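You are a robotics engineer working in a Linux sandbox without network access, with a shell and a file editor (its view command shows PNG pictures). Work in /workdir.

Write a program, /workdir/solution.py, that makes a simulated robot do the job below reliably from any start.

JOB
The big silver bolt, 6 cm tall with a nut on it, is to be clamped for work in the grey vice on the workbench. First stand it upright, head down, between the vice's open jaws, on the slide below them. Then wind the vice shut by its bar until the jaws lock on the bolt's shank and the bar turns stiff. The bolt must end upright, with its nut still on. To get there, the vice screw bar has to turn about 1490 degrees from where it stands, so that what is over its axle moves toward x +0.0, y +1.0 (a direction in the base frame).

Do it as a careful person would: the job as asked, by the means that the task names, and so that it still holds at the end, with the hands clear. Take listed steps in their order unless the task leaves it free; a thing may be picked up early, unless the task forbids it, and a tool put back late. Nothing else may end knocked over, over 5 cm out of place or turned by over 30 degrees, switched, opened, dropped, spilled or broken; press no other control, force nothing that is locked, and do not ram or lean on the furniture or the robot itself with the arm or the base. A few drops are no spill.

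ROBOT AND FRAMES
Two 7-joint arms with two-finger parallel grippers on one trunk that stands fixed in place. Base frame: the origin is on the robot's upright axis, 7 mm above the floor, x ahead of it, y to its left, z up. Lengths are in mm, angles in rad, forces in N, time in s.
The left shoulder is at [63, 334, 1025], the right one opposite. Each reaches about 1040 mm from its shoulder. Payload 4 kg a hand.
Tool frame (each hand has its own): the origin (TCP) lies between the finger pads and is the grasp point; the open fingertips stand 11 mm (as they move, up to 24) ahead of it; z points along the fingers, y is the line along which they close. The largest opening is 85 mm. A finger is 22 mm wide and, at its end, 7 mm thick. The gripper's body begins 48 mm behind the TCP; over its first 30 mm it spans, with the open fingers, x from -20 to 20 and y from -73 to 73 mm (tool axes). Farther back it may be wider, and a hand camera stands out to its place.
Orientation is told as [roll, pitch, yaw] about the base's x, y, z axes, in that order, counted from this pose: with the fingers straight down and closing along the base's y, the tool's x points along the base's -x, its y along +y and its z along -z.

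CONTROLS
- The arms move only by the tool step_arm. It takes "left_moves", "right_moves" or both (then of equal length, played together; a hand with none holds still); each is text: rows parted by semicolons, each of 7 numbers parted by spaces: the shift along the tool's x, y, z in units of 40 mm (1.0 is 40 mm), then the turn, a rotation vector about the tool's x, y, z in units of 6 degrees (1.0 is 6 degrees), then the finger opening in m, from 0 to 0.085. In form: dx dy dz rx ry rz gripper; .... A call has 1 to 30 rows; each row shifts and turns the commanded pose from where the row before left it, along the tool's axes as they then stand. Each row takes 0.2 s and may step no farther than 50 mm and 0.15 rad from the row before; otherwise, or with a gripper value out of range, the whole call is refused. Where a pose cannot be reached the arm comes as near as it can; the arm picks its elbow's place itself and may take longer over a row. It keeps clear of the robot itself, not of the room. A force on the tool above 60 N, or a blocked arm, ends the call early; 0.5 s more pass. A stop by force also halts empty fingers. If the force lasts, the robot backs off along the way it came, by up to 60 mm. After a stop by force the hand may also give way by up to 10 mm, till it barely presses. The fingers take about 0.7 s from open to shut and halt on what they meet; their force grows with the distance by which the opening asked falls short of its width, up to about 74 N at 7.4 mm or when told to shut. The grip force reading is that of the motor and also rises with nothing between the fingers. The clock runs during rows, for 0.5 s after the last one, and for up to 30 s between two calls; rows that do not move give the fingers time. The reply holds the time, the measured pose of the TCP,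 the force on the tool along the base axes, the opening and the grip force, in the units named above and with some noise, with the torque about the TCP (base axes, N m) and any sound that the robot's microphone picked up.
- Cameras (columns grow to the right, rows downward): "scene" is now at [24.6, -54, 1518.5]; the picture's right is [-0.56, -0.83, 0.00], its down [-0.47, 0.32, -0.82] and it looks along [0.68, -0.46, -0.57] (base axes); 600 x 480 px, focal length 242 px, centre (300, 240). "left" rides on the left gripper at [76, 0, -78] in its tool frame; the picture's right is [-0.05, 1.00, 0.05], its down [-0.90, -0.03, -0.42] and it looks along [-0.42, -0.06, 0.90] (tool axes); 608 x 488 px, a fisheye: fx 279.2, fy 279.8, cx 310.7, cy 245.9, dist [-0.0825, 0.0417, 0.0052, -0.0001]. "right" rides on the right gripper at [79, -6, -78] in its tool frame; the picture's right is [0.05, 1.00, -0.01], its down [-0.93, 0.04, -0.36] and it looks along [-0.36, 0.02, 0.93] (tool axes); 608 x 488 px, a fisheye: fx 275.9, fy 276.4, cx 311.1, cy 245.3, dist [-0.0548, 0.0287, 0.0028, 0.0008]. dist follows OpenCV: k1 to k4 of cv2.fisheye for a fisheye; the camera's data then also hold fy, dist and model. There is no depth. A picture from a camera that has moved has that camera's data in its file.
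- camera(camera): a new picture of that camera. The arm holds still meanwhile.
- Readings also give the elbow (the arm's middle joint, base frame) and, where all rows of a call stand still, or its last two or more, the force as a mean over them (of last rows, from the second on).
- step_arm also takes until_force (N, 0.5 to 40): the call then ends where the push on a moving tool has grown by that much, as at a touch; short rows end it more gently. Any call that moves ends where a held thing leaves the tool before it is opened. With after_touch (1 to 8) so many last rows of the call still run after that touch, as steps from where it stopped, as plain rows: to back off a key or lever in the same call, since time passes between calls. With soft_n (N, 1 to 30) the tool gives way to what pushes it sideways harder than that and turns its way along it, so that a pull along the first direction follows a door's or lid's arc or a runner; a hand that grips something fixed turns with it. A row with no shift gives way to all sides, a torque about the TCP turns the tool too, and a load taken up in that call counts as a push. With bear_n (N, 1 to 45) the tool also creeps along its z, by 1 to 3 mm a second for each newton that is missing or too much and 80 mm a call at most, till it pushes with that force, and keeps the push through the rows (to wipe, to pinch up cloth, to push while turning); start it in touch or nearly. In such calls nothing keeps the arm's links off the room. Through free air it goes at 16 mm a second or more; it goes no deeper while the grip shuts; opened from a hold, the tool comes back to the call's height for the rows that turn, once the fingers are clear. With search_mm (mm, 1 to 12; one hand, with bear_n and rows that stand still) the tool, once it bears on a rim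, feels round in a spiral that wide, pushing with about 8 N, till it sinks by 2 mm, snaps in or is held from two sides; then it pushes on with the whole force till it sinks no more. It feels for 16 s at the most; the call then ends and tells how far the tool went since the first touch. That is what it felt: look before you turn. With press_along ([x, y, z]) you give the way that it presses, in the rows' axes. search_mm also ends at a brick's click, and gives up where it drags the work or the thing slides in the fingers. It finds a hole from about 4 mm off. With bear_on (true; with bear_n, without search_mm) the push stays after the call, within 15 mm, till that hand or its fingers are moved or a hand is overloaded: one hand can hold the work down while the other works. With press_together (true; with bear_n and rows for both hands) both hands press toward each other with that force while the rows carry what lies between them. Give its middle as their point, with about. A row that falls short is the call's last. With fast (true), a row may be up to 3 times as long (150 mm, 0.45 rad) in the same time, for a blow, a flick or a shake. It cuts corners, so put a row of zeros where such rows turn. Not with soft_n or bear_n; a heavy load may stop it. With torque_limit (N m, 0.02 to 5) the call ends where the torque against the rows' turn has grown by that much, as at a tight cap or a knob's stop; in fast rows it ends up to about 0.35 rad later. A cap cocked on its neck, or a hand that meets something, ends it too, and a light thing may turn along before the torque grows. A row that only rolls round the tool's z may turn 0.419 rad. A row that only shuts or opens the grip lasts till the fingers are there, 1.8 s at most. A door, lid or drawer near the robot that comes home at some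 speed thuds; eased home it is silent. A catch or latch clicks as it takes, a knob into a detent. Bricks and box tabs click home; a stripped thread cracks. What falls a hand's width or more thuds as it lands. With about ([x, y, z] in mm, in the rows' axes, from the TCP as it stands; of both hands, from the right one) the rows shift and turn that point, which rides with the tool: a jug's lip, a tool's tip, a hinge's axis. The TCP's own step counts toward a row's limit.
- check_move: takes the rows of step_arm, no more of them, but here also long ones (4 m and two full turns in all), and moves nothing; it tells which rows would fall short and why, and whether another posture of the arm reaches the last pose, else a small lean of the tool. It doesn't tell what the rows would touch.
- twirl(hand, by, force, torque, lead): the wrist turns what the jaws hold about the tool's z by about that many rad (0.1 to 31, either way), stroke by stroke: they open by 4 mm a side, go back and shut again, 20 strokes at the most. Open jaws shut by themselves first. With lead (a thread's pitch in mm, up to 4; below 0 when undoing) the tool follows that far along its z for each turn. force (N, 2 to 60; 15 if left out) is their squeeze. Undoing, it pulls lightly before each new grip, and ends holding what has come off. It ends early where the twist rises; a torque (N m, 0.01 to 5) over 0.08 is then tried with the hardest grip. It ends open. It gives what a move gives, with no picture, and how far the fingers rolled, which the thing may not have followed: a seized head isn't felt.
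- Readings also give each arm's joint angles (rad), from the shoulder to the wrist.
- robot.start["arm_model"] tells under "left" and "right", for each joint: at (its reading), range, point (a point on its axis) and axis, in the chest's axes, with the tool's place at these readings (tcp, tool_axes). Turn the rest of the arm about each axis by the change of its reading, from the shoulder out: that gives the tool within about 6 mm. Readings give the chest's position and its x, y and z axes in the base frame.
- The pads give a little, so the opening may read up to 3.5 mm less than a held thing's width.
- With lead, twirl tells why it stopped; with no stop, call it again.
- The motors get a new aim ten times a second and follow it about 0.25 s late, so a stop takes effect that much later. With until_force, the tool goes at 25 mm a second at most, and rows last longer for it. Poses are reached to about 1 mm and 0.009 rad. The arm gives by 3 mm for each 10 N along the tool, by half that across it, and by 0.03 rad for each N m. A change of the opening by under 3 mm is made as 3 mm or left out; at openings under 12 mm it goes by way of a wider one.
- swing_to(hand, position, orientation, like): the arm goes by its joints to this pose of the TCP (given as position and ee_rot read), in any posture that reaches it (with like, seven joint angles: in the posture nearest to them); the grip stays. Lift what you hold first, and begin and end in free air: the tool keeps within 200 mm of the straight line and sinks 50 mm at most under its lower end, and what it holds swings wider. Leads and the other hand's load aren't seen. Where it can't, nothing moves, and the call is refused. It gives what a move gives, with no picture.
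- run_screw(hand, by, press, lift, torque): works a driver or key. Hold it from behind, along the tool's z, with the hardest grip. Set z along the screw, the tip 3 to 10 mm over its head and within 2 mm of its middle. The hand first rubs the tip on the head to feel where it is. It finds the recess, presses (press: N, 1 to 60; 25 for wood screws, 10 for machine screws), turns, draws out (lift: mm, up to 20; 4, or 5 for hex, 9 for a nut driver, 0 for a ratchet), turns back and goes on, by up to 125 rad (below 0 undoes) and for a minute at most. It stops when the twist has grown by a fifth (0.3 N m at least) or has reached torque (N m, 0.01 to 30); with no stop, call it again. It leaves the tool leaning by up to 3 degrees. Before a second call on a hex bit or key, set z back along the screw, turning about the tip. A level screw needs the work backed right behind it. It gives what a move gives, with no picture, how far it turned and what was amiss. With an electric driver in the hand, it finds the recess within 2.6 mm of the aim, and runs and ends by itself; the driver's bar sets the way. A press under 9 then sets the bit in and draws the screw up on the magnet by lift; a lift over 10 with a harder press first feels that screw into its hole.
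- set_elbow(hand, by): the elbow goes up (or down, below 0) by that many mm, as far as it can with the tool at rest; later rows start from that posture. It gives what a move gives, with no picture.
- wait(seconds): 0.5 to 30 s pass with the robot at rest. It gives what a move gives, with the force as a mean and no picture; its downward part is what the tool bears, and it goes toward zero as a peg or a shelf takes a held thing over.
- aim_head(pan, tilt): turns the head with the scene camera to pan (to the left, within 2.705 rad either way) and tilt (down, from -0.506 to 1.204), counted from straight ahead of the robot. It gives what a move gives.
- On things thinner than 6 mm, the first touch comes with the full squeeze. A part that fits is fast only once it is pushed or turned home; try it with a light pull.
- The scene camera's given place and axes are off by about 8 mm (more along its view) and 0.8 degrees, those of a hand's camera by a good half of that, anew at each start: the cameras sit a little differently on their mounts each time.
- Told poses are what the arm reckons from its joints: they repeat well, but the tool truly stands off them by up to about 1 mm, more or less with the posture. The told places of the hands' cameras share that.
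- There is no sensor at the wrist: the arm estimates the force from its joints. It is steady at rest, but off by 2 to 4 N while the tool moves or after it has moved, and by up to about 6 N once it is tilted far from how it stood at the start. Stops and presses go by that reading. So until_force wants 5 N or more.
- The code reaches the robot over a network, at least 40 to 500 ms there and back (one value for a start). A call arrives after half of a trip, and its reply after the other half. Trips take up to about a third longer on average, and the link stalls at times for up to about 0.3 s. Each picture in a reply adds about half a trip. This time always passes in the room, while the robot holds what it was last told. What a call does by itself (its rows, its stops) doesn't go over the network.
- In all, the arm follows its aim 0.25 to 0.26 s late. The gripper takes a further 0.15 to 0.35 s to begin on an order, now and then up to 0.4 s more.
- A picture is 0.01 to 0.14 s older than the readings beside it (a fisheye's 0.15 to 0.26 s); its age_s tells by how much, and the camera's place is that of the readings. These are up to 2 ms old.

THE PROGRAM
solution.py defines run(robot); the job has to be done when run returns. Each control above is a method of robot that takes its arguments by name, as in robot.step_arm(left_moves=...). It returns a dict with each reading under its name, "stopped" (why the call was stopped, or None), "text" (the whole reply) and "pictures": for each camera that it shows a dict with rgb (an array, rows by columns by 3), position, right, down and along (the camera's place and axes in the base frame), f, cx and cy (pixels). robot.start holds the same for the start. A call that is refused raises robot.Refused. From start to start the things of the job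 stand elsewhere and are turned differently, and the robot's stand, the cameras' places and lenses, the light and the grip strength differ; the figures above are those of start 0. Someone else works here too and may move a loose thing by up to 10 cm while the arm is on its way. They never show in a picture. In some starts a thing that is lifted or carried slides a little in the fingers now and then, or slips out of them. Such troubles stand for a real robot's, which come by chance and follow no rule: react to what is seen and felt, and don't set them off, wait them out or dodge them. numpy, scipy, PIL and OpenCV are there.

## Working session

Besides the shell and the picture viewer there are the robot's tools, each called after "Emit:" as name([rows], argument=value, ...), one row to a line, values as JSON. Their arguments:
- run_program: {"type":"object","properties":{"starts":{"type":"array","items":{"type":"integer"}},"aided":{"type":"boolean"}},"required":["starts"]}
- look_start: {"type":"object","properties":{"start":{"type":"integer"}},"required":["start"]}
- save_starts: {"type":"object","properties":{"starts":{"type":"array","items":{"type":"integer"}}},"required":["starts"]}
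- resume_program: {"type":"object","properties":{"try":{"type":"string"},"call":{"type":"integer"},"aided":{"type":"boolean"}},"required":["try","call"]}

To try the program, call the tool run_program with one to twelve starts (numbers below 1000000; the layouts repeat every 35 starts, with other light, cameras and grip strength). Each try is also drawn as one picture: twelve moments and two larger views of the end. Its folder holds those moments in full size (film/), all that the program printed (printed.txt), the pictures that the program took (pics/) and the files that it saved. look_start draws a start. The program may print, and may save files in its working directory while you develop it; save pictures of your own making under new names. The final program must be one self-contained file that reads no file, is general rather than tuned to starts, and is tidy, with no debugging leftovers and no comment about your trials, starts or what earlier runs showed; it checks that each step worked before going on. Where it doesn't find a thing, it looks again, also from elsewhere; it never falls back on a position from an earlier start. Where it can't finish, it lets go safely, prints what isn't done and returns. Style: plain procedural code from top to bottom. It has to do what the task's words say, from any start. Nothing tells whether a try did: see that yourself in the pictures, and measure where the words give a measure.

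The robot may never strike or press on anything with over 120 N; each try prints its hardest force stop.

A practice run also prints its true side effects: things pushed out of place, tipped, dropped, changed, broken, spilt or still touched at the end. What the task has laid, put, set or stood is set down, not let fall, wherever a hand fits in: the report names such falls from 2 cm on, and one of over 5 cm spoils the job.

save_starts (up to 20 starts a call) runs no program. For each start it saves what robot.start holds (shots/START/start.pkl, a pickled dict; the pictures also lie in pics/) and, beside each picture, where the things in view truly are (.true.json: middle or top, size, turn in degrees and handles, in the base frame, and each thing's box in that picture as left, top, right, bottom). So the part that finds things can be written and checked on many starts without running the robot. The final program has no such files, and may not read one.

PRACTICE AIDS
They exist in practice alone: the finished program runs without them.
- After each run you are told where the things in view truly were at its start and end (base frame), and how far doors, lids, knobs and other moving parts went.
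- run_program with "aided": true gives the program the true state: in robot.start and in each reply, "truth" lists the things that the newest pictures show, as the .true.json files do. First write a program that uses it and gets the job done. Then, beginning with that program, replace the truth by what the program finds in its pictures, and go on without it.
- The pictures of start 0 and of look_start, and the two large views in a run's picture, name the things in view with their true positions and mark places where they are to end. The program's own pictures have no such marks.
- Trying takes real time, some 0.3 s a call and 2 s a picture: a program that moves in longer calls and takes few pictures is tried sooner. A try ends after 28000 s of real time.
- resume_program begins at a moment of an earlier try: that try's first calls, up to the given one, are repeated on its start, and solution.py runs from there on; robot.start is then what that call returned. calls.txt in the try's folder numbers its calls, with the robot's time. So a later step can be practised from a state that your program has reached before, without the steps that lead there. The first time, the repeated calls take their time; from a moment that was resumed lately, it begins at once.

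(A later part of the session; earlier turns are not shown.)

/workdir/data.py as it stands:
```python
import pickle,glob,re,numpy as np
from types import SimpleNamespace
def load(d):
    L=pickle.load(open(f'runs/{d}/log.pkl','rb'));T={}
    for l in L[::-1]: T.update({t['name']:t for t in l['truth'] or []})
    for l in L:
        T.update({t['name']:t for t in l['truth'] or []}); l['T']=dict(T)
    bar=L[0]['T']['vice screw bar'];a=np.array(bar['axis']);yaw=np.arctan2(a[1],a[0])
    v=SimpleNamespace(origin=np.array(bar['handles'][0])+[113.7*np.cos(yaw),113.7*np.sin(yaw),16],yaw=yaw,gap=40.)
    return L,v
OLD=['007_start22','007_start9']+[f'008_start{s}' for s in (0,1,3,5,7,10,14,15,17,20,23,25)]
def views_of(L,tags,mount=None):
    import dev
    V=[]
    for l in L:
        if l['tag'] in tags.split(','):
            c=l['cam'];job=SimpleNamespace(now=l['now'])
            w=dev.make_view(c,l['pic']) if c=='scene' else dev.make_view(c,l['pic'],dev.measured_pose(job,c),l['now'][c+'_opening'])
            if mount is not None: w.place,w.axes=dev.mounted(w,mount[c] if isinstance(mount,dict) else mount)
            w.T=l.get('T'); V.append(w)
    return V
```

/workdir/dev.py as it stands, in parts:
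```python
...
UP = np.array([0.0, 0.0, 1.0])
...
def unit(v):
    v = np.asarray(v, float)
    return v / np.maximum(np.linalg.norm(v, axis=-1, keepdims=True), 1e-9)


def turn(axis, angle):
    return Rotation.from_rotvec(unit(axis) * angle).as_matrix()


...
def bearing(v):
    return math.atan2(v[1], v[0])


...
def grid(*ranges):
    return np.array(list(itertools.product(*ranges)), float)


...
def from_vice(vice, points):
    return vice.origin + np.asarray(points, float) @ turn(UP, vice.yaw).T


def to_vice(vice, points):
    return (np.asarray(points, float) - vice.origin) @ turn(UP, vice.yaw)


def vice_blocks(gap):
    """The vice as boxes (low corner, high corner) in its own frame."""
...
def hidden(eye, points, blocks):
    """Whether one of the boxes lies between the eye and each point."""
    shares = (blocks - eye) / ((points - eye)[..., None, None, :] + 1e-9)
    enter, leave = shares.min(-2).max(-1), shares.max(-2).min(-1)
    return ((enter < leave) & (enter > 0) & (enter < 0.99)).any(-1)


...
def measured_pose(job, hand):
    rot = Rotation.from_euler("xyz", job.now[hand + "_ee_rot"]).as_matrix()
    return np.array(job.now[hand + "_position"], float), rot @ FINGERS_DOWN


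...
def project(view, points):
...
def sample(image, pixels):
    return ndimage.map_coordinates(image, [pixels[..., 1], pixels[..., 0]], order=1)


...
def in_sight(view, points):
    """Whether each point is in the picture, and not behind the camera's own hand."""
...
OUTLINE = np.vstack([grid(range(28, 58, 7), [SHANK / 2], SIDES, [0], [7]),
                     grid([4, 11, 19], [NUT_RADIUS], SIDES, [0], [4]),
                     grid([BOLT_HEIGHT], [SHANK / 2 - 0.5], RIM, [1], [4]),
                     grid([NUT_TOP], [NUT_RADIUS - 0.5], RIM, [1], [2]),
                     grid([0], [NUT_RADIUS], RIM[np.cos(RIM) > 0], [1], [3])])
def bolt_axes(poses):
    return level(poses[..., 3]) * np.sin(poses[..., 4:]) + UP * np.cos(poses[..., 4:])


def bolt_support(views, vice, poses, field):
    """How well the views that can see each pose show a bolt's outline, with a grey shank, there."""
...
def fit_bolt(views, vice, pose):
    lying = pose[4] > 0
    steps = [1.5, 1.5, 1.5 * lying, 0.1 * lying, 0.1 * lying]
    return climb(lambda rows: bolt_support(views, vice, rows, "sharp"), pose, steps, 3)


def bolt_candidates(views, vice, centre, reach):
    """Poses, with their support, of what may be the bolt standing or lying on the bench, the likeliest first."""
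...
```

```bash
cd /workdir && grep -v "find_bolt [0-9]\|wind_shut [0-9]" runs/011_start23/out.txt | cut -c1-220; echo; grep -v "find_bolt [0-9]" runs/011_start20/out.txt | cut -c1-240
```

```text
   ! ['follow', 'move', 'lift_clear'] 1.4  [ -1.4   1.5 -24.4] None [0.0, -0.4, -0.9] 85.1 [0.822, 0.771, 0.007, 0.307, -0.005, 2.058, 2.321]
   ! ['follow', 'move', 'lift_clear'] 15.1  [ -0.1  -0.6 -22.7] None [0.4, -0.9, -1.6] 85.1 [0.824, 0.761, 0.009, 0.323, -0.003, 2.046, 2.323]
cand [1.67 0.59 0.53]
swing 0.57 -0.44 0.56
swing 0.16 -0.05 0.44
fit 0.54 0.47 [-7.27  8.5  23.25  0.01]
swing -0.09 0.35 6.05
swing 0.36 0.7 0.98
bolt [ 132.6875 -163.5   ] 4 [([45.6, -120.4, -20.5, 0.0, 0.0], 0.43), ([202.4, -371.5, -40.1, 3.7, 1.3], 0.32), ([200.5, -378.6, -44.4, 3.8, 1.3], 0.29), ([205.6, -370.8, -41.6, 0.7, 1.6], 0.24)]
swing -0.04 0.42 6.04
bolt [  45.625  -120.4375] 4 [([45.8, -120.1, -20.5, 0.0, 0.0], 0.42), ([132.8, -161.8, -53.0, 0.4, 1.4], 0.25), ([134.4, -161.8, -54.5, 3.6, 1.9], 0.23), ([126.4, -274.2, -59.6, 0.0, 1.3], 0.22)]
plan right [-45.   8.] (0.72, 23.3)
    take_bolt 169.3 true bolt [  46.4 -119.9  -30.7] 0 bar 2280.0 [-114.2    0.7  -14.7]
check [ 0.4 -0.8  0.   0.   0. ] 0.48
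    take_bolt 173.6 true bolt [  46.4 -119.9  -30.7] 0 bar 2280.0 [-114.2    0.7  -14.7]
check [-0.4  0.2  0.   0.   0. ] 0.44
   ! ['follow', 'move', 'set_down'] 191.3 stopped in row 8 (right hand): the force on the tool changed by as much as was asked; the  [ 0.3 -0.6  7.7] [-21.  -1.  57.] [0.6, -0.1, 1.7] 14.9 
   ! ['follow', 'move', 'set_down'] 192.9 stopped in row 4 (right hand): the force on the tool changed by as much as was asked; the  [ 0.2 -0.6  7.7] [-21.  -1.  57.] [0.3, -0.3, 1.7] 14.9 
seated [ 0.2 -0.6 -0.3]
transfer True [-21.  -1. 127.]
    bolt_between_jaws 202.9 true bolt [-19.2  -1.   31.2] 0 bar 2280.0 [-114.2    0.7  -14.7]
    bolt_between_jaws 208.8 true bolt [-19.2  -1.   31.2] 0 bar 2280.0 [-114.2    0.7  -14.7]
swing 0.68 0.02 0.44
    bolt_between_jaws 222.9 true bolt [-19.2  -1.   31.2] 0 bar 2280.0 [-114.2    0.7  -14.7]
tip [-19.25  -1.    60.5 ] 0.61
swing 0.58 -0.02 0.21
stroke True False [ 54. -26.] 37.75 0.46 [-0.276, -0.126, -0.103, 2.044, -0.077, 0.963, 0.236]
stroke True False [ 54. -26.] 35.0 0.45 [-0.267, -0.117, -0.099, 2.037, -0.073, 0.965, 0.229]
stroke True False [ 54. -26.] 31.75 0.47 [-0.188, -0.112, -0.033, 2.035, -0.059, 0.96, 0.209]
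stroke True False [ 54. -26.] 28.5 0.47 [-0.119, -0.103, 0.026, 2.026, -0.049, 0.958, 0.195]
stroke True False [ 54. -26.] 25.75 0.48 [-0.056, -0.096, 0.075, 2.021, -0.04, 0.956, 0.178]
stroke True False [ 54. -26.] 22.5 0.49 [-0.005, -0.091, 0.12, 2.018, -0.033, 0.955, 0.169]
stroke True False [ 54. -26.] 20.0 0.49 [0.04, -0.082, 0.164, 2.011, -0.03, 0.951, 0.166]
stroke True False [ 54. -26.] 16.75 0.48 [0.082, -0.075, 0.201, 2.004, -0.026, 0.951, 0.161]
   ! ['follow', 'wind_shut', 'do_job'] 391.7  [ 3.3  1.4 -1.8] [-89. -97. 109.] [0.7, 1.1, 1.5] 0.0 [-0.07, 0.016, 0.396, 1.922, -0.155, 0.979, 0.564]
swing 0.62 0.02 0.4
   ! ['follow', 'wind_shut', 'do_job'] 410.3 stopped in row 23 (right hand): the force on the tool changed by as much as was asked; the [ 1.2  2.  22.4] [-95.  56.  -4.] [0.6, 0.6, 0.5] 0.0 
stroke False True [56. -4.] 14.25 0.46 [-0.22, -0.061, -0.07, 1.983, -0.065, 0.967, 0.211]
swing 0.53 -0.07 0.37
    bolt_between_jaws 426.8 true bolt [-7.2 -0.3 31.2] 0 bar 702.8 [-87.2   0.9 -14.7]
    bolt_between_jaws 432.7 true bolt [-7.2 -0.3 31.2] 0 bar 702.8 [-87.2   0.9 -14.7]
    bolt_between_jaws 438.6 true bolt [-7.2 -0.3 31.2] 0 bar 702.8 [-87.2   0.9 -14.7]
tip [-7.375 -1.125 59.25 ] 0.45
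Done: the bolt stands clamped in the vice.

cand [1.47 0.45 0.34]
swing 0.54 -0.47 0.64
swing 0.21 0.01 0.23
fit 0.47 0.46 [-2.31 -2.27  4.   -0.01]
swing 0.06 -0.06 5.99
bolt [ 294.875  -317.4375] 4 [([169.2, -204.1, -48.3, -0.0, 1.5], 0.2), ([178.6, -403.6, -57.7, 4.8, 1.3], 0.2), ([151.9, -291.2, -58.4, 1.9, 1.2], 0.19), ([444.6, -347.1, -51.1, 1.2, 1.4], 0.18)]
swing 0.27 -0.25 0.84
swing 0.2 -0.36 1.08
bolt [ 169.1875 -204.0625] 3 [([137.8, -43.4, -20.5, 0.0, 0.0], 0.33), ([-16.3, -277.1, -54.9, 1.6, 1.9], 0.28), ([277.5, -337.2, -48.7, 3.9, 1.5], 0.25), ([276.4, -350.9, -47.6, 4.4, 1.2], 0.24)]
swing 0.2 -0.64 1.89
bolt [137.8125 -43.4375] 4 [([138.3, -44.1, -20.5, 0.0, 0.0], 0.33), ([105.7, -185.1, -52.2, 6.1, 1.4], 0.3), ([157.8, -201.0, -52.4, -0.0, 1.3], 0.29), ([142.1, -195.2, -46.8, 3.1, 1.7], 0.27)]
plan right [-15.   0.] (0.64, 12.8)
    take_bolt 187.6 true bolt [137.7 -44.2 -31.2] 0 bar 2280.0 [-114.    -0.2  -15.2]
check [-1.7  0.2  0.   0.   0. ] 0.31
    take_bolt 191.4 true bolt [137.7 -44.2 -31.2] 0 bar 2280.0 [-114.    -0.2  -15.2]
check [-2.1  0.2  0.   0.   0. ] 0.38
   ! ['follow', 'transfer', 'stand_bolt'] 200.1 stopped in row 30 (right hand): the held thing left the tool; the commanded pose is now th [-0.2 -0.2  2.2] [138. -44. 143.] [-1.1, -0.1, -1.1] 0.0 
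transfer False [138. -44. 143.]
bolt [138.35780976 -44.3366155 ] 4 [([105.7, -185.6, -53.2, 6.1, 1.4], 0.3), ([137.9, -40.1, -20.5, 0.0, 0.0], 0.27), ([-17.5, -243.1, -56.4, 1.5, 1.6], 0.24), ([144.1, -197.0, -50.8, 3.2, 1.7], 0.22)]
swing 0.04 0.02 6.03
swing 0.56 0.02 0.1
swing 0.3 -0.33 0.43
swing 0.32 -0.32 0.36
bolt [ 105.67030976 -185.5866155 ] 4 [([137.3, -39.8, -20.5, 0.0, 0.0], 0.34), ([288.6, -320.8, -43.2, 1.0, 1.4], 0.25), ([278.1, -344.6, -48.9, 4.0, 1.5], 0.25), ([279.8, -332.1, -47.4, 3.9, 1.6], 0.22)]
swing 0.49 -0.08 0.54
bolt [ 288.60780976 -320.8366155 ] 4 [([158.6, -199.4, -57.1, 0.1, 1.8], 0.25), ([441.9, -344.1, -49.1, 1.1, 1.6], 0.2), ([130.9, -200.1, -47.9, 2.9, 1.7], 0.19), ([128.0, -199.0, -49.4, -0.1, 1.4], 0.18)]
swing 0.1 -0.42 1.77
swing 0.16 -0.44 0.93
swing 0.34 -0.19 0.11
bolt [ 158.60780976 -199.3991155 ] 3 [([137.4, -39.7, -20.5, 0.0, 0.0], 0.33), ([-19.2, -282.5, -58.6, 4.8, 1.5], 0.27), ([-18.3, -240.3, -57.7, 1.4, 1.5], 0.26), ([-14.7, -255.9, -52.8, 1.4, 1.4], 0.25)]
swing 0.31 -0.5 0.7
swing 0.35 -0.35 0.19
   ! ['follow', 'travel', 'tour'] 360.4  [-11.6 -27.9  44.1] [-144. -297.  158.] [-4.7, -2.5, 3.1] 85.3 [1.712, 0.009, -0.119, 2.005, 0.305, 1.761, -2.707]
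swing 0.19 -0.78 1.85
refused it found no way there; nothing moved
swing 0.19 -0.78 1.17
bolt [ -19.20469024 -282.5241155 ] 3 [([-28.5, -387.0, -60.9, 0.0, 1.7], 0.28), ([-29.0, -372.2, -67.4, 0.0, 1.7], 0.25), ([-15.9, -349.0, -50.6, 4.8, 1.3], 0.22), ([-17.4, -363.0, -58.1, 4.8, 1.3], 0.22)]
swing -0.01 -0.2 0.36
swing -0.03 -0.78 6.13
refused it found no way there; nothing moved
refused it found no way there; nothing moved
swing -0.05 -0.27 6.18
refused it found no way there; nothing moved
refused it found no way there; nothing moved
swing 0.03 -0.55 0.33
   ! ['follow', 'travel', 'tour'] 400.8  [ 1.8  2.5 -5.5] [-102. -405.  236.] [-2.8, -0.6, 2.0] 85.3 [1.061, -0.394, -0.333, 1.909, 0.113, 2.049, 3.063]
   ! ['follow', 'travel', 'tour'] 407.4  [-21.4  10.3  29. ] [ -39. -418.  174.] [-1.6, 0.3, 0.3] 85.3 [-0.955, -0.604, 0.003, 2.094, -0.087, 1.702, 2.641]
bolt [ -28.45469024 -387.0241155 ] 1 []
swing -0.02 -0.6 6.08
bolt [ 441.92030976 -344.1491155 ] 4 [([349.2, -355.1, -58.8, 4.5, 1.8], 0.2), ([457.0, -342.1, -48.3, 1.7, 1.3], 0.18), ([529.0, -177.7, -60.3, 1.5, 1.4], 0.17), ([337.6, -326.2, -52.2, 1.8, 1.3], 0.15)]
swing 0.39 -0.39 1.04
bolt [ 170. -120.] 3 [([307.8, 56.4, -59.6, 2.9, 1.9], 0.3), ([-17.0, -235.4, -56.6, 1.6, 1.9], 0.3), ([137.7, -40.2, -20.5, 0.0, 0.0], 0.29), ([309.8, 59.2, -59.9, 5.8, 1.4], 0.28)]
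bolt [307.75   56.375] 4 [([135.2, -40.6, -20.5, 0.0, 0.0], 0.36), ([124.3, -11.8, -45.1, 5.0, 1.6], 0.28), ([306.2, 55.6, -55.2, 3.3, 1.5], 0.28), ([295.1, 62.7, -58.6, 4.8, 1.4], 0.23)]
swing 0.2 -0.64 1.57
swing 0.2 -0.64 0.67
swing 0.45 -0.24 0.15
bolt [ -17.    -235.375] 4 [([138.6, -39.9, -20.5, 0.0, 0.0], 0.35), ([-14.4, -230.4, -51.1, 1.4, 1.3], 0.26), ([105.2, -194.0, -55.6, -0.1, 1.5], 0.23), ([127.7, -30.7, -20.5, 0.0, 0.0], 0.2)]
Not done: the bolt is not to be found on the bench; it is not in the vice, and the vice is not wound shut.
```

```bash
cd /workdir && cat > t16.py <<'EOF'
from data import *
from dev import *
import sys
np.set_printoptions(suppress=True,precision=1)
L,v=load(sys.argv[1]);last=None
print(L[-1]['bottle'])
for i,l in enumerate(L):
    b=l['T'][sys.argv[2]]['centre']
    if b!=last:
        for k in L[max(i-1,0):i+1]:
            if k['cam']!='scene':
                p,R=measured_pose(SimpleNamespace(now=k['now']),k['cam']);print('  ',k['now']['clock'],to_vice(v,p),R[:,2]@turn(UP,v.yaw),R[:,0]@turn(UP,v.yaw),k['now'][k['cam']+'_joint angles'])
        print(i,l['tag'],to_vice(v,b))
    last=b
EOF
python t16.py 011_start20 'spray bottle'
```

```text
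[[[ 202. -244.  -62.]
  [ 302. -144.  213.]]]
0 find_vice [ 275.8 -224.7   73. ]
   85.0 [ 280.1 -301.1  183.1] [ 0.1 -0.1 -1. ] [ 0.1 -1.   0.1] [-0.307, 0.201, 0.019, 1.466, 0.094, 1.45, -1.913]
   92.1 [ 285.5 -345.8  144. ] [ 0.   0.1 -1. ] [0.6 0.8 0.1] [-0.693, 0.208, -0.138, 1.587, -0.072, 1.328, 0.747]
10 find_bolt [ 275.7 -226.1   73. ]
   92.1 [ 285.5 -345.8  144. ] [ 0.   0.1 -1. ] [0.6 0.8 0.1] [-0.693, 0.208, -0.138, 1.587, -0.072, 1.328, 0.747]
   95.8 [ 244.2 -444.1  113.4] [ 0.2  0.6 -0.8] [0.3 0.7 0.6] [-1.271, 0.176, 0.093, 1.977, -0.723, 1.29, 2.154]
11 find_bolt [ 276.5 -225.4   73. ]
   283.6 [ 273.8 -304.5  183. ] [ 0.1 -0.1 -1. ] [ 0.1 -1.   0.1] [-0.288, 0.182, 0.049, 1.489, 0.086, 1.445, -1.908]
   289.0 [ 268.1 -346.3  124.2] [ 0.   0.1 -1. ] [0.8 0.5 0.1] [-0.609, 0.159, -0.049, 1.71, -0.08, 1.227, 0.45]
31 find_bolt [ 275.  -226.7   73. ]
   438.7 [ 422.5 -449.4  138.9] [ 0.1  0.5 -0.9] [-0.4  0.8  0.4] [-1.485, 0.677, -0.887, 1.218, 0.017, 1.351, 1.991]
   458.1 [112.4 -94.8 134.9] [ 0.3 -0.1 -1. ] [ 0.6 -0.8  0.2] [0.497, 0.211, -0.007, 1.648, 0.311, 1.292, -2.248]
45 find_bolt [ 259.6 -224.3   73. ]
```

```bash
cd /workdir && cat >> data.py <<'EOF'
def true_bolt(T,v):
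    import dev
    b=np.array(T['axle bolt']['centre']);a=dev.unit(b-T['axle nut']['centre']) if T['axle bolt']['tilt']>5 else dev.UP
    return dev.to_vice(v,b+11.5*a),a@dev.turn(dev.UP,v.yaw)
def sets(runs):
    """view sets with one true bolt pose"""
    M=pickle.load(open('m2.pkl','rb'))
    for d in runs:
        L,v=load(d)
        if d in M:
            for tag in ('survey','lost'):
                S=views_of(L,tag,M[d])
                if S: yield d,tag,S,v
        else:
            g=[];m=L[-1]['mount']
            for l in L+[dict(tag='')]:
                if g and (l['tag']!=g[0]['tag'] or len(g)==(6 if l['tag']=='survey' else 4)):
                    if len(g)>2: yield d,g[0]['tag'],views_of(g,g[0]['tag'],m),v
                    g=[]
                if l['tag'] in('survey','find_bolt'): g.append(l)
EOF
cat > t14.py <<'EOF'
from data import *
from dev import *
import dev,time,os,sys
np.set_printoptions(suppress=True,precision=2,linewidth=200)
O=OUTLINE.copy()
parts=[O[:10:2],O[1:10:2],O[10:16],O[16:28],O[28:40],O[40:]]
names='smin smax nutside tip nutrim headrim colour yellow ringwhite ringedge ringcol darkside dark nutcol nutwhite'.split()
def feats(S,v,p):
    a=turn(UP,v.yaw)@bolt_axes(p);m=from_vice(v,p[:3]);c=[]
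    for w in S:
        if not in_sight(w,m[None])[0] or hidden(to_vice(v,w.place),p[None,:3],vice_blocks(40))[0]: continue
        f=[];col=w.colour;w.colour=col*0
        for q in parts:
            dev.OUTLINE=q; f.append(bolt_support([w],v,p[None],'sharp')[0])
        dev.OUTLINE=O; f[:2]=sorted(f[:2]);w.colour=col
        t=unit(w.place-m);side=unit(np.cross(a,t));up=np.cross(t,side);B=np.array([a,side,up])
        P=lambda g:project(w,m+np.array(g,float)@B)
        sh=P(grid([-10,0,10],[-5,5],[0]));nu=P(grid([-22,-27],[-10,-7,7,10],[0]))
        ring=P(np.vstack([grid([0,14],[-18,18],[0]),grid([-22,-38],[-22,22],[0]),grid([18.5],[-8,8],[17]),grid([-41.5],[-10,10],[-21])]))
        yel=lambda u:np.median(sample(w.tint[...,0]/2+w.tint[...,1]/2-w.tint[...,2],u))
        dk=[np.clip(sample(w.brightness,P(grid([-6,3,12],[s*12],[0])))-sample(w.brightness,P(grid([-6,3,12],[s*5.5],[0]))),-.2,.5).mean() for s in(-1,1)]
        c.append(f+[sample(w.colour,sh).mean(),np.clip(yel(nu)-yel(sh),-.05,.05),sample(w.white,ring).mean(),sample(abs(w.edges['blurred']),ring).mean(),sample(w.colour,ring).mean(),min(dk),np.mean(dk),sample(w.colour,nu).mean(),sample(w.white,nu).mean()])
    return np.r_[np.mean(c,0),len(c)/len(S)] if c else None
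if __name__=='__main__':
    R=[]
    for d,tag,S,v in sets(OLD+['011_start20','011_start23']):
        b,a=true_bolt(S[-1].T,v)
        p,s=fit_bolt(S,v,np.r_[b,bearing(a),math.acos(a[2])])
        if np.mean([np.linalg.norm(to_vice(v,w.place)-b) for w in S])<520: R.append((1,s,feats(S,v,p),d,p))
        for cen in ([100,-250],[350,-250],[100,30],[350,30]):
          for p,s in bolt_candidates(S,v,cen,140):
            if np.linalg.norm(p[:3]-b)>10 and s>.15: R.append((0,s,feats(S,v,p),d,p))
    pickle.dump([r for r in R if r[2] is not None],open('feat.pkl','wb'))
EOF
time python t14.py; cat > t17.py <<'EOF'
import pickle,numpy as np
from scipy.optimize import minimize
np.set_printoptions(suppress=True,precision=2,linewidth=200)
names='smin smax nutside tip nutrim headrim colour yellow ringwhite ringedge ringcol darkside dark nutcol nutwhite seen support'.split()
R=[r for r in pickle.load(open('feat.pkl','rb')) if r[2][-1]>.45]
X=np.array([[*r[2],r[1]] for r in R]);y=np.array([r[0] for r in R]);print(len(y),y.sum())
for i,n in enumerate(names): print(n.ljust(10),np.percentile(X[y==1,i],[0,10,50,90,100]),np.percentile(X[y==0,i],[0,10,50,90,99,100]))
def fit(c):
    Z=(X[:,c]-X[:,c].mean(0))/X[:,c].std(0);f=lambda w:np.logaddexp(0,-(2*y-1)*(Z@w[1:]+w[0])).sum()+.3*w[1:]@w[1:]
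    r=minimize(f,np.zeros(len(c)+1));s=Z@r.x[1:];return r.fun,r.x[1:]/X[:,c].std(0),np.sort(s[y==1])[:3],np.sort(s[y==0])[-3:]
c=[16]
for k in range(4):
    j=min((j for j in range(15) if j not in c),key=lambda j:fit(c+[j])[0]);c.append(j);print([names[i] for i in c],*fit(c))
EOF
python t17.py
```

```text
581 38
smin       [0.13 0.24 0.43 0.61 0.78] [-0.2   0.    0.18  0.47  0.62  0.7 ]
smax       [0.31 0.48 0.62 0.77 0.8 ] [0.14 0.38 0.59 0.76 0.84 0.87]
nutside    [0.06 0.14 0.32 0.5  0.59] [-0.14  0.07  0.29  0.51  0.72  0.79]
tip        [0.09 0.15 0.31 0.43 0.45] [-0.26 -0.03  0.16  0.45  0.64  0.8 ]
nutrim     [-0.06 -0.03  0.1   0.24  0.34] [-0.57 -0.29 -0.1   0.13  0.29  0.33]
headrim    [0.06 0.14 0.31 0.51 0.6 ] [-0.46 -0.14  0.05  0.33  0.55  0.72]
colour     [0.02 0.03 0.03 0.05 0.1 ] [0.01 0.02 0.06 0.12 0.25 0.32]
yellow     [0.01 0.02 0.04 0.05 0.05] [-0.05 -0.04 -0.    0.04  0.05  0.05]
ringwhite  [0.33 0.39 0.81 0.93 1.  ] [0.04 0.26 0.58 0.83 0.96 0.99]
ringedge   [0.06 0.12 0.16 0.21 0.26] [0.08 0.13 0.19 0.3  0.36 0.42]
ringcol    [0.01 0.01 0.02 0.05 0.07] [0.01 0.02 0.1  0.25 0.33 0.36]
darkside   [-0.15 -0.08  0.16  0.31  0.5 ] [-0.2  -0.2   0.08  0.29  0.48  0.5 ]
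dark       [-0.    0.06  0.26  0.4   0.5 ] [-0.2  -0.07  0.21  0.37  0.49  0.5 ]
nutcol     [0.02 0.03 0.05 0.07 0.08] [0.01 0.02 0.06 0.21 0.41 0.52]
nutwhite   [0.04 0.09 0.46 0.63 0.79] [0.   0.   0.34 0.86 0.97 1.  ]
seen       [0.5  0.72 1.   1.   1.  ] [0.5 0.6 1.  1.  1.  1. ]
support    [0.08 0.24 0.35 0.44 0.51] [0.15 0.16 0.21 0.29 0.35 0.36]
['support', 'ringcol'] 53.55575312862875 [ 31.03 -32.16] [-2.99  0.84  1.97] [5.78 5.84 6.56]
['support', 'ringcol', 'yellow'] 44.758001040060385 [ 24.08 -36.69  49.58] [-0.64  3.08  3.83] [6.2  7.39 7.44]
['support', 'ringcol', 'yellow', 'dark'] 38.94894425648439 [ 31.79 -32.08  58.83  -7.76] [-0.67  4.    4.05] [5.58 7.06 7.42]
['support', 'ringcol', 'yellow', 'dark', 'headrim'] 35.45246320428246 [ 30.68 -28.97  59.5   -8.73   4.2 ] [0.04 4.55 5.07] [5.96 7.02 7.24]
real	6m28.514s
user	6m26.497s
sys	0m1.266s
```

```bash
cd /workdir && cat >> t17.py <<'EOF'
print(names)
for r in R:
    if r[0] and (r[4][4] or r[1]<.28): print('T',r[3][4:],r[4].round(1),round(r[1],2),r[2])
sc=lambda r:r[1]+1.5*r[2][7]-.5*r[2][10]
for r in sorted([r for r in R if not r[0] and not r[4][4]],key=lambda r:-sc(r))[:4]: print('S',r[3][4:],r[4].round(1),round(r[1],2),r[2])
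for r in sorted([r for r in R if not r[0] and r[4][4] and r[4][2]>-57.5],key=lambda r:-sc(r))[:12]: print('L',r[3][4:],r[4].round(1),round(r[1],2),r[2])
EOF
python t17.py | tail -n +23
```

```text
['smin', 'smax', 'nutside', 'tip', 'nutrim', 'headrim', 'colour', 'yellow', 'ringwhite', 'ringedge', 'ringcol', 'darkside', 'dark', 'nutcol', 'nutwhite', 'seen', 'support']
T start22 [ 218.7 -100.7  -52.1   -0.1    1.6] 0.37 [0.46 0.59 0.38 0.27 0.15 0.27 0.05 0.04 0.85 0.18 0.01 0.45 0.47 0.06 0.58 1.  ]
T start1 [197.  -16.7 -22.4  -0.3   0. ] 0.39 [0.48 0.71 0.24 0.39 0.16 0.24 0.03 0.04 0.85 0.14 0.01 0.25 0.33 0.05 0.46 1.  ]
T start3 [265.9 -67.3 -53.2   1.8   1.5] 0.51 [0.78 0.79 0.42 0.27 0.34 0.17 0.03 0.05 1.   0.06 0.07 0.5  0.5  0.07 0.59 1.  ]
T start14 [145.3 -57.2 -51.3   1.9   1.7] 0.5 [0.74 0.8  0.14 0.39 0.27 0.26 0.03 0.05 0.66 0.2  0.01 0.48 0.49 0.07 0.46 1.  ]
T start15 [ 261.8 -155.   -20.3    0.     0. ] 0.46 [0.67 0.78 0.59 0.25 0.05 0.45 0.03 0.05 0.9  0.11 0.02 0.31 0.41 0.07 0.48 1.  ]
T start15 [ 377.1 -125.3  -52.6   -3.     1.6] 0.36 [ 0.26  0.56  0.43  0.3   0.22  0.51  0.03  0.05  0.62  0.26  0.01 -0.1   0.14  0.07  0.09  1.  ]
T start17 [-16.1 -98.7 -55.2   2.6   1.8] 0.44 [0.62 0.7  0.4  0.16 0.23 0.38 0.03 0.03 0.46 0.18 0.02 0.3  0.4  0.06 0.31 1.  ]
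T start20 [138.  -46.  -20.5   0.    0. ] 0.26 [ 0.29  0.48  0.16  0.44 -0.    0.06  0.03  0.03  0.77  0.16  0.02  0.11  0.23  0.03  0.62  0.8 ]
T start25 [207.8 -20.  -20.7  -0.4   0.1] 0.36 [0.47 0.71 0.48 0.28 0.12 0.25 0.05 0.04 0.84 0.13 0.04 0.16 0.32 0.08 0.46 0.8 ]
T start25 [208.2 -20.  -21.6   0.    0.1] 0.38 [0.36 0.59 0.31 0.41 0.21 0.32 0.05 0.01 0.91 0.14 0.03 0.22 0.34 0.07 0.46 1.  ]
T start20 [138.2 -45.3 -20.5   0.    0. ] 0.24 [ 0.19  0.42  0.06  0.4   0.04  0.07  0.02  0.02  0.71  0.17  0.02 -0.05  0.07  0.02  0.63  1.  ]
T start20 [139.3 -45.5 -20.5   0.    0. ] 0.22 [ 0.34  0.53  0.19  0.11 -0.06  0.27  0.02  0.03  0.39  0.24  0.04 -0.15  0.04  0.04  0.33  0.75]
T start20 [137.5 -41.2 -20.5   0.    0. ] 0.28 [0.28 0.48 0.32 0.39 0.1  0.09 0.03 0.03 0.53 0.16 0.03 0.01 0.1  0.03 0.46 1.  ]
T start20 [138.2 -41.2 -20.5   0.    0. ] 0.08 [ 0.21  0.31  0.13  0.12 -0.03  0.21  0.1   0.02  0.33  0.18  0.06 -0.09  0.04  0.03  0.35  0.5 ]
T start20 [138.8 -40.2 -20.5   0.    0. ] 0.27 [ 0.61  0.73  0.27  0.2  -0.05  0.14  0.03  0.05  0.54  0.2   0.02  0.27  0.38  0.05  0.09  0.5 ]
T start20 [137.9 -41.2 -20.5   0.    0. ] 0.17 [ 0.13  0.51  0.16  0.13 -0.03  0.21  0.03  0.03  0.49  0.21  0.03 -0.14 -0.    0.04  0.36  0.75]
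T start23 [  47.  -120.2  -20.5    0.     0. ] 0.24 [0.25 0.49 0.06 0.26 0.15 0.45 0.05 0.02 0.85 0.15 0.03 0.15 0.22 0.03 0.63 0.67]
S start5 [ 179.  -108.2  -20.5    0.     0. ] 0.26 [0.35 0.65 0.22 0.14 0.06 0.15 0.05 0.03 0.91 0.13 0.06 0.23 0.37 0.05 0.63 1.  ]
S start5 [ 179.  -108.3  -20.5    0.     0. ] 0.26 [0.35 0.64 0.22 0.14 0.06 0.15 0.05 0.03 0.91 0.13 0.06 0.24 0.37 0.05 0.63 1.  ]
S start9 [203.4 -89.8 -20.5   0.    0. ] 0.2 [ 0.29  0.6   0.16  0.08 -0.04  0.06  0.04  0.04  0.94  0.12  0.01  0.2   0.34  0.05  0.43  1.  ]
S start22 [ 155.8 -122.1  -20.5    0.     0. ] 0.19 [0.06 0.62 0.17 0.14 0.04 0.14 0.03 0.04 0.94 0.14 0.01 0.09 0.28 0.05 0.5  1.  ]
L start0 [ 158.4 -146.1  -56.9    0.2    1.3] 0.33 [ 0.59  0.68  0.32  0.1  -0.07 -0.25  0.01  0.05  0.65  0.23  0.08  0.4   0.41  0.32  0.47  1.  ]
L start15 [ 372.9 -137.4  -41.8    3.7    2.4] 0.33 [0.42 0.64 0.1  0.33 0.01 0.11 0.03 0.03 0.63 0.25 0.02 0.15 0.27 0.05 0.31 1.  ]
L start0 [ 251.1 -367.1  -40.1    0.6    1.5] 0.35 [ 0.61  0.67  0.49  0.37 -0.25  0.4   0.09  0.05  0.66  0.3   0.14  0.46  0.46  0.02  0.07  0.67]
L start0 [ 260.4 -380.8  -47.9    0.6    1.4] 0.34 [ 0.41  0.76  0.36  0.64 -0.24  0.19  0.09  0.05  0.56  0.34  0.13  0.44  0.47  0.03  0.03  0.6 ]
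L start0 [ 258.4 -378.   -45.7    0.6    1.4] 0.34 [ 0.42  0.77  0.35  0.63 -0.22  0.17  0.09  0.05  0.57  0.34  0.13  0.44  0.47  0.03  0.03  0.6 ]
L start10 [ 301.3 -153.6  -47.     5.7    1.6] 0.28 [0.3  0.59 0.53 0.2  0.12 0.23 0.04 0.05 0.91 0.19 0.01 0.2  0.28 0.06 0.44 0.8 ]
L start23 [ 134.6 -162.2  -56.8    0.4    1.4] 0.33 [ 0.62  0.72  0.27  0.09 -0.13 -0.25  0.02  0.05  0.63  0.23  0.12  0.33  0.38  0.42  0.48  1.  ]
L start23 [ 132.9 -160.5  -53.     0.4    1.3] 0.32 [ 0.61  0.7   0.26  0.11 -0.13 -0.29  0.02  0.05  0.63  0.22  0.12  0.33  0.38  0.47  0.5   1.  ]
L start14 [ 281.4 -175.9  -54.3    0.2    1.3] 0.31 [ 0.61  0.66  0.36  0.06 -0.15 -0.3   0.01  0.05  0.64  0.24  0.1   0.35  0.39  0.34  0.47  1.  ]
L start17 [ 221.8 -337.3  -47.4    0.5    1.2] 0.35 [ 0.58  0.7   0.33  0.45 -0.18  0.07  0.11  0.04  0.51  0.3   0.15  0.48  0.49  0.08  0.05  1.  ]
L start17 [ 221.8 -337.3  -47.4    0.5    1.2] 0.35 [ 0.58  0.7   0.33  0.45 -0.18  0.07  0.11  0.04  0.51  0.3   0.15  0.48  0.49  0.08  0.05  1.  ]
L start17 [ 221.8 -337.3  -47.4    0.5    1.2] 0.35 [ 0.58  0.7   0.33  0.45 -0.18  0.07  0.11  0.04  0.51  0.3   0.15  0.48  0.49  0.08  0.05  1.  ]
```

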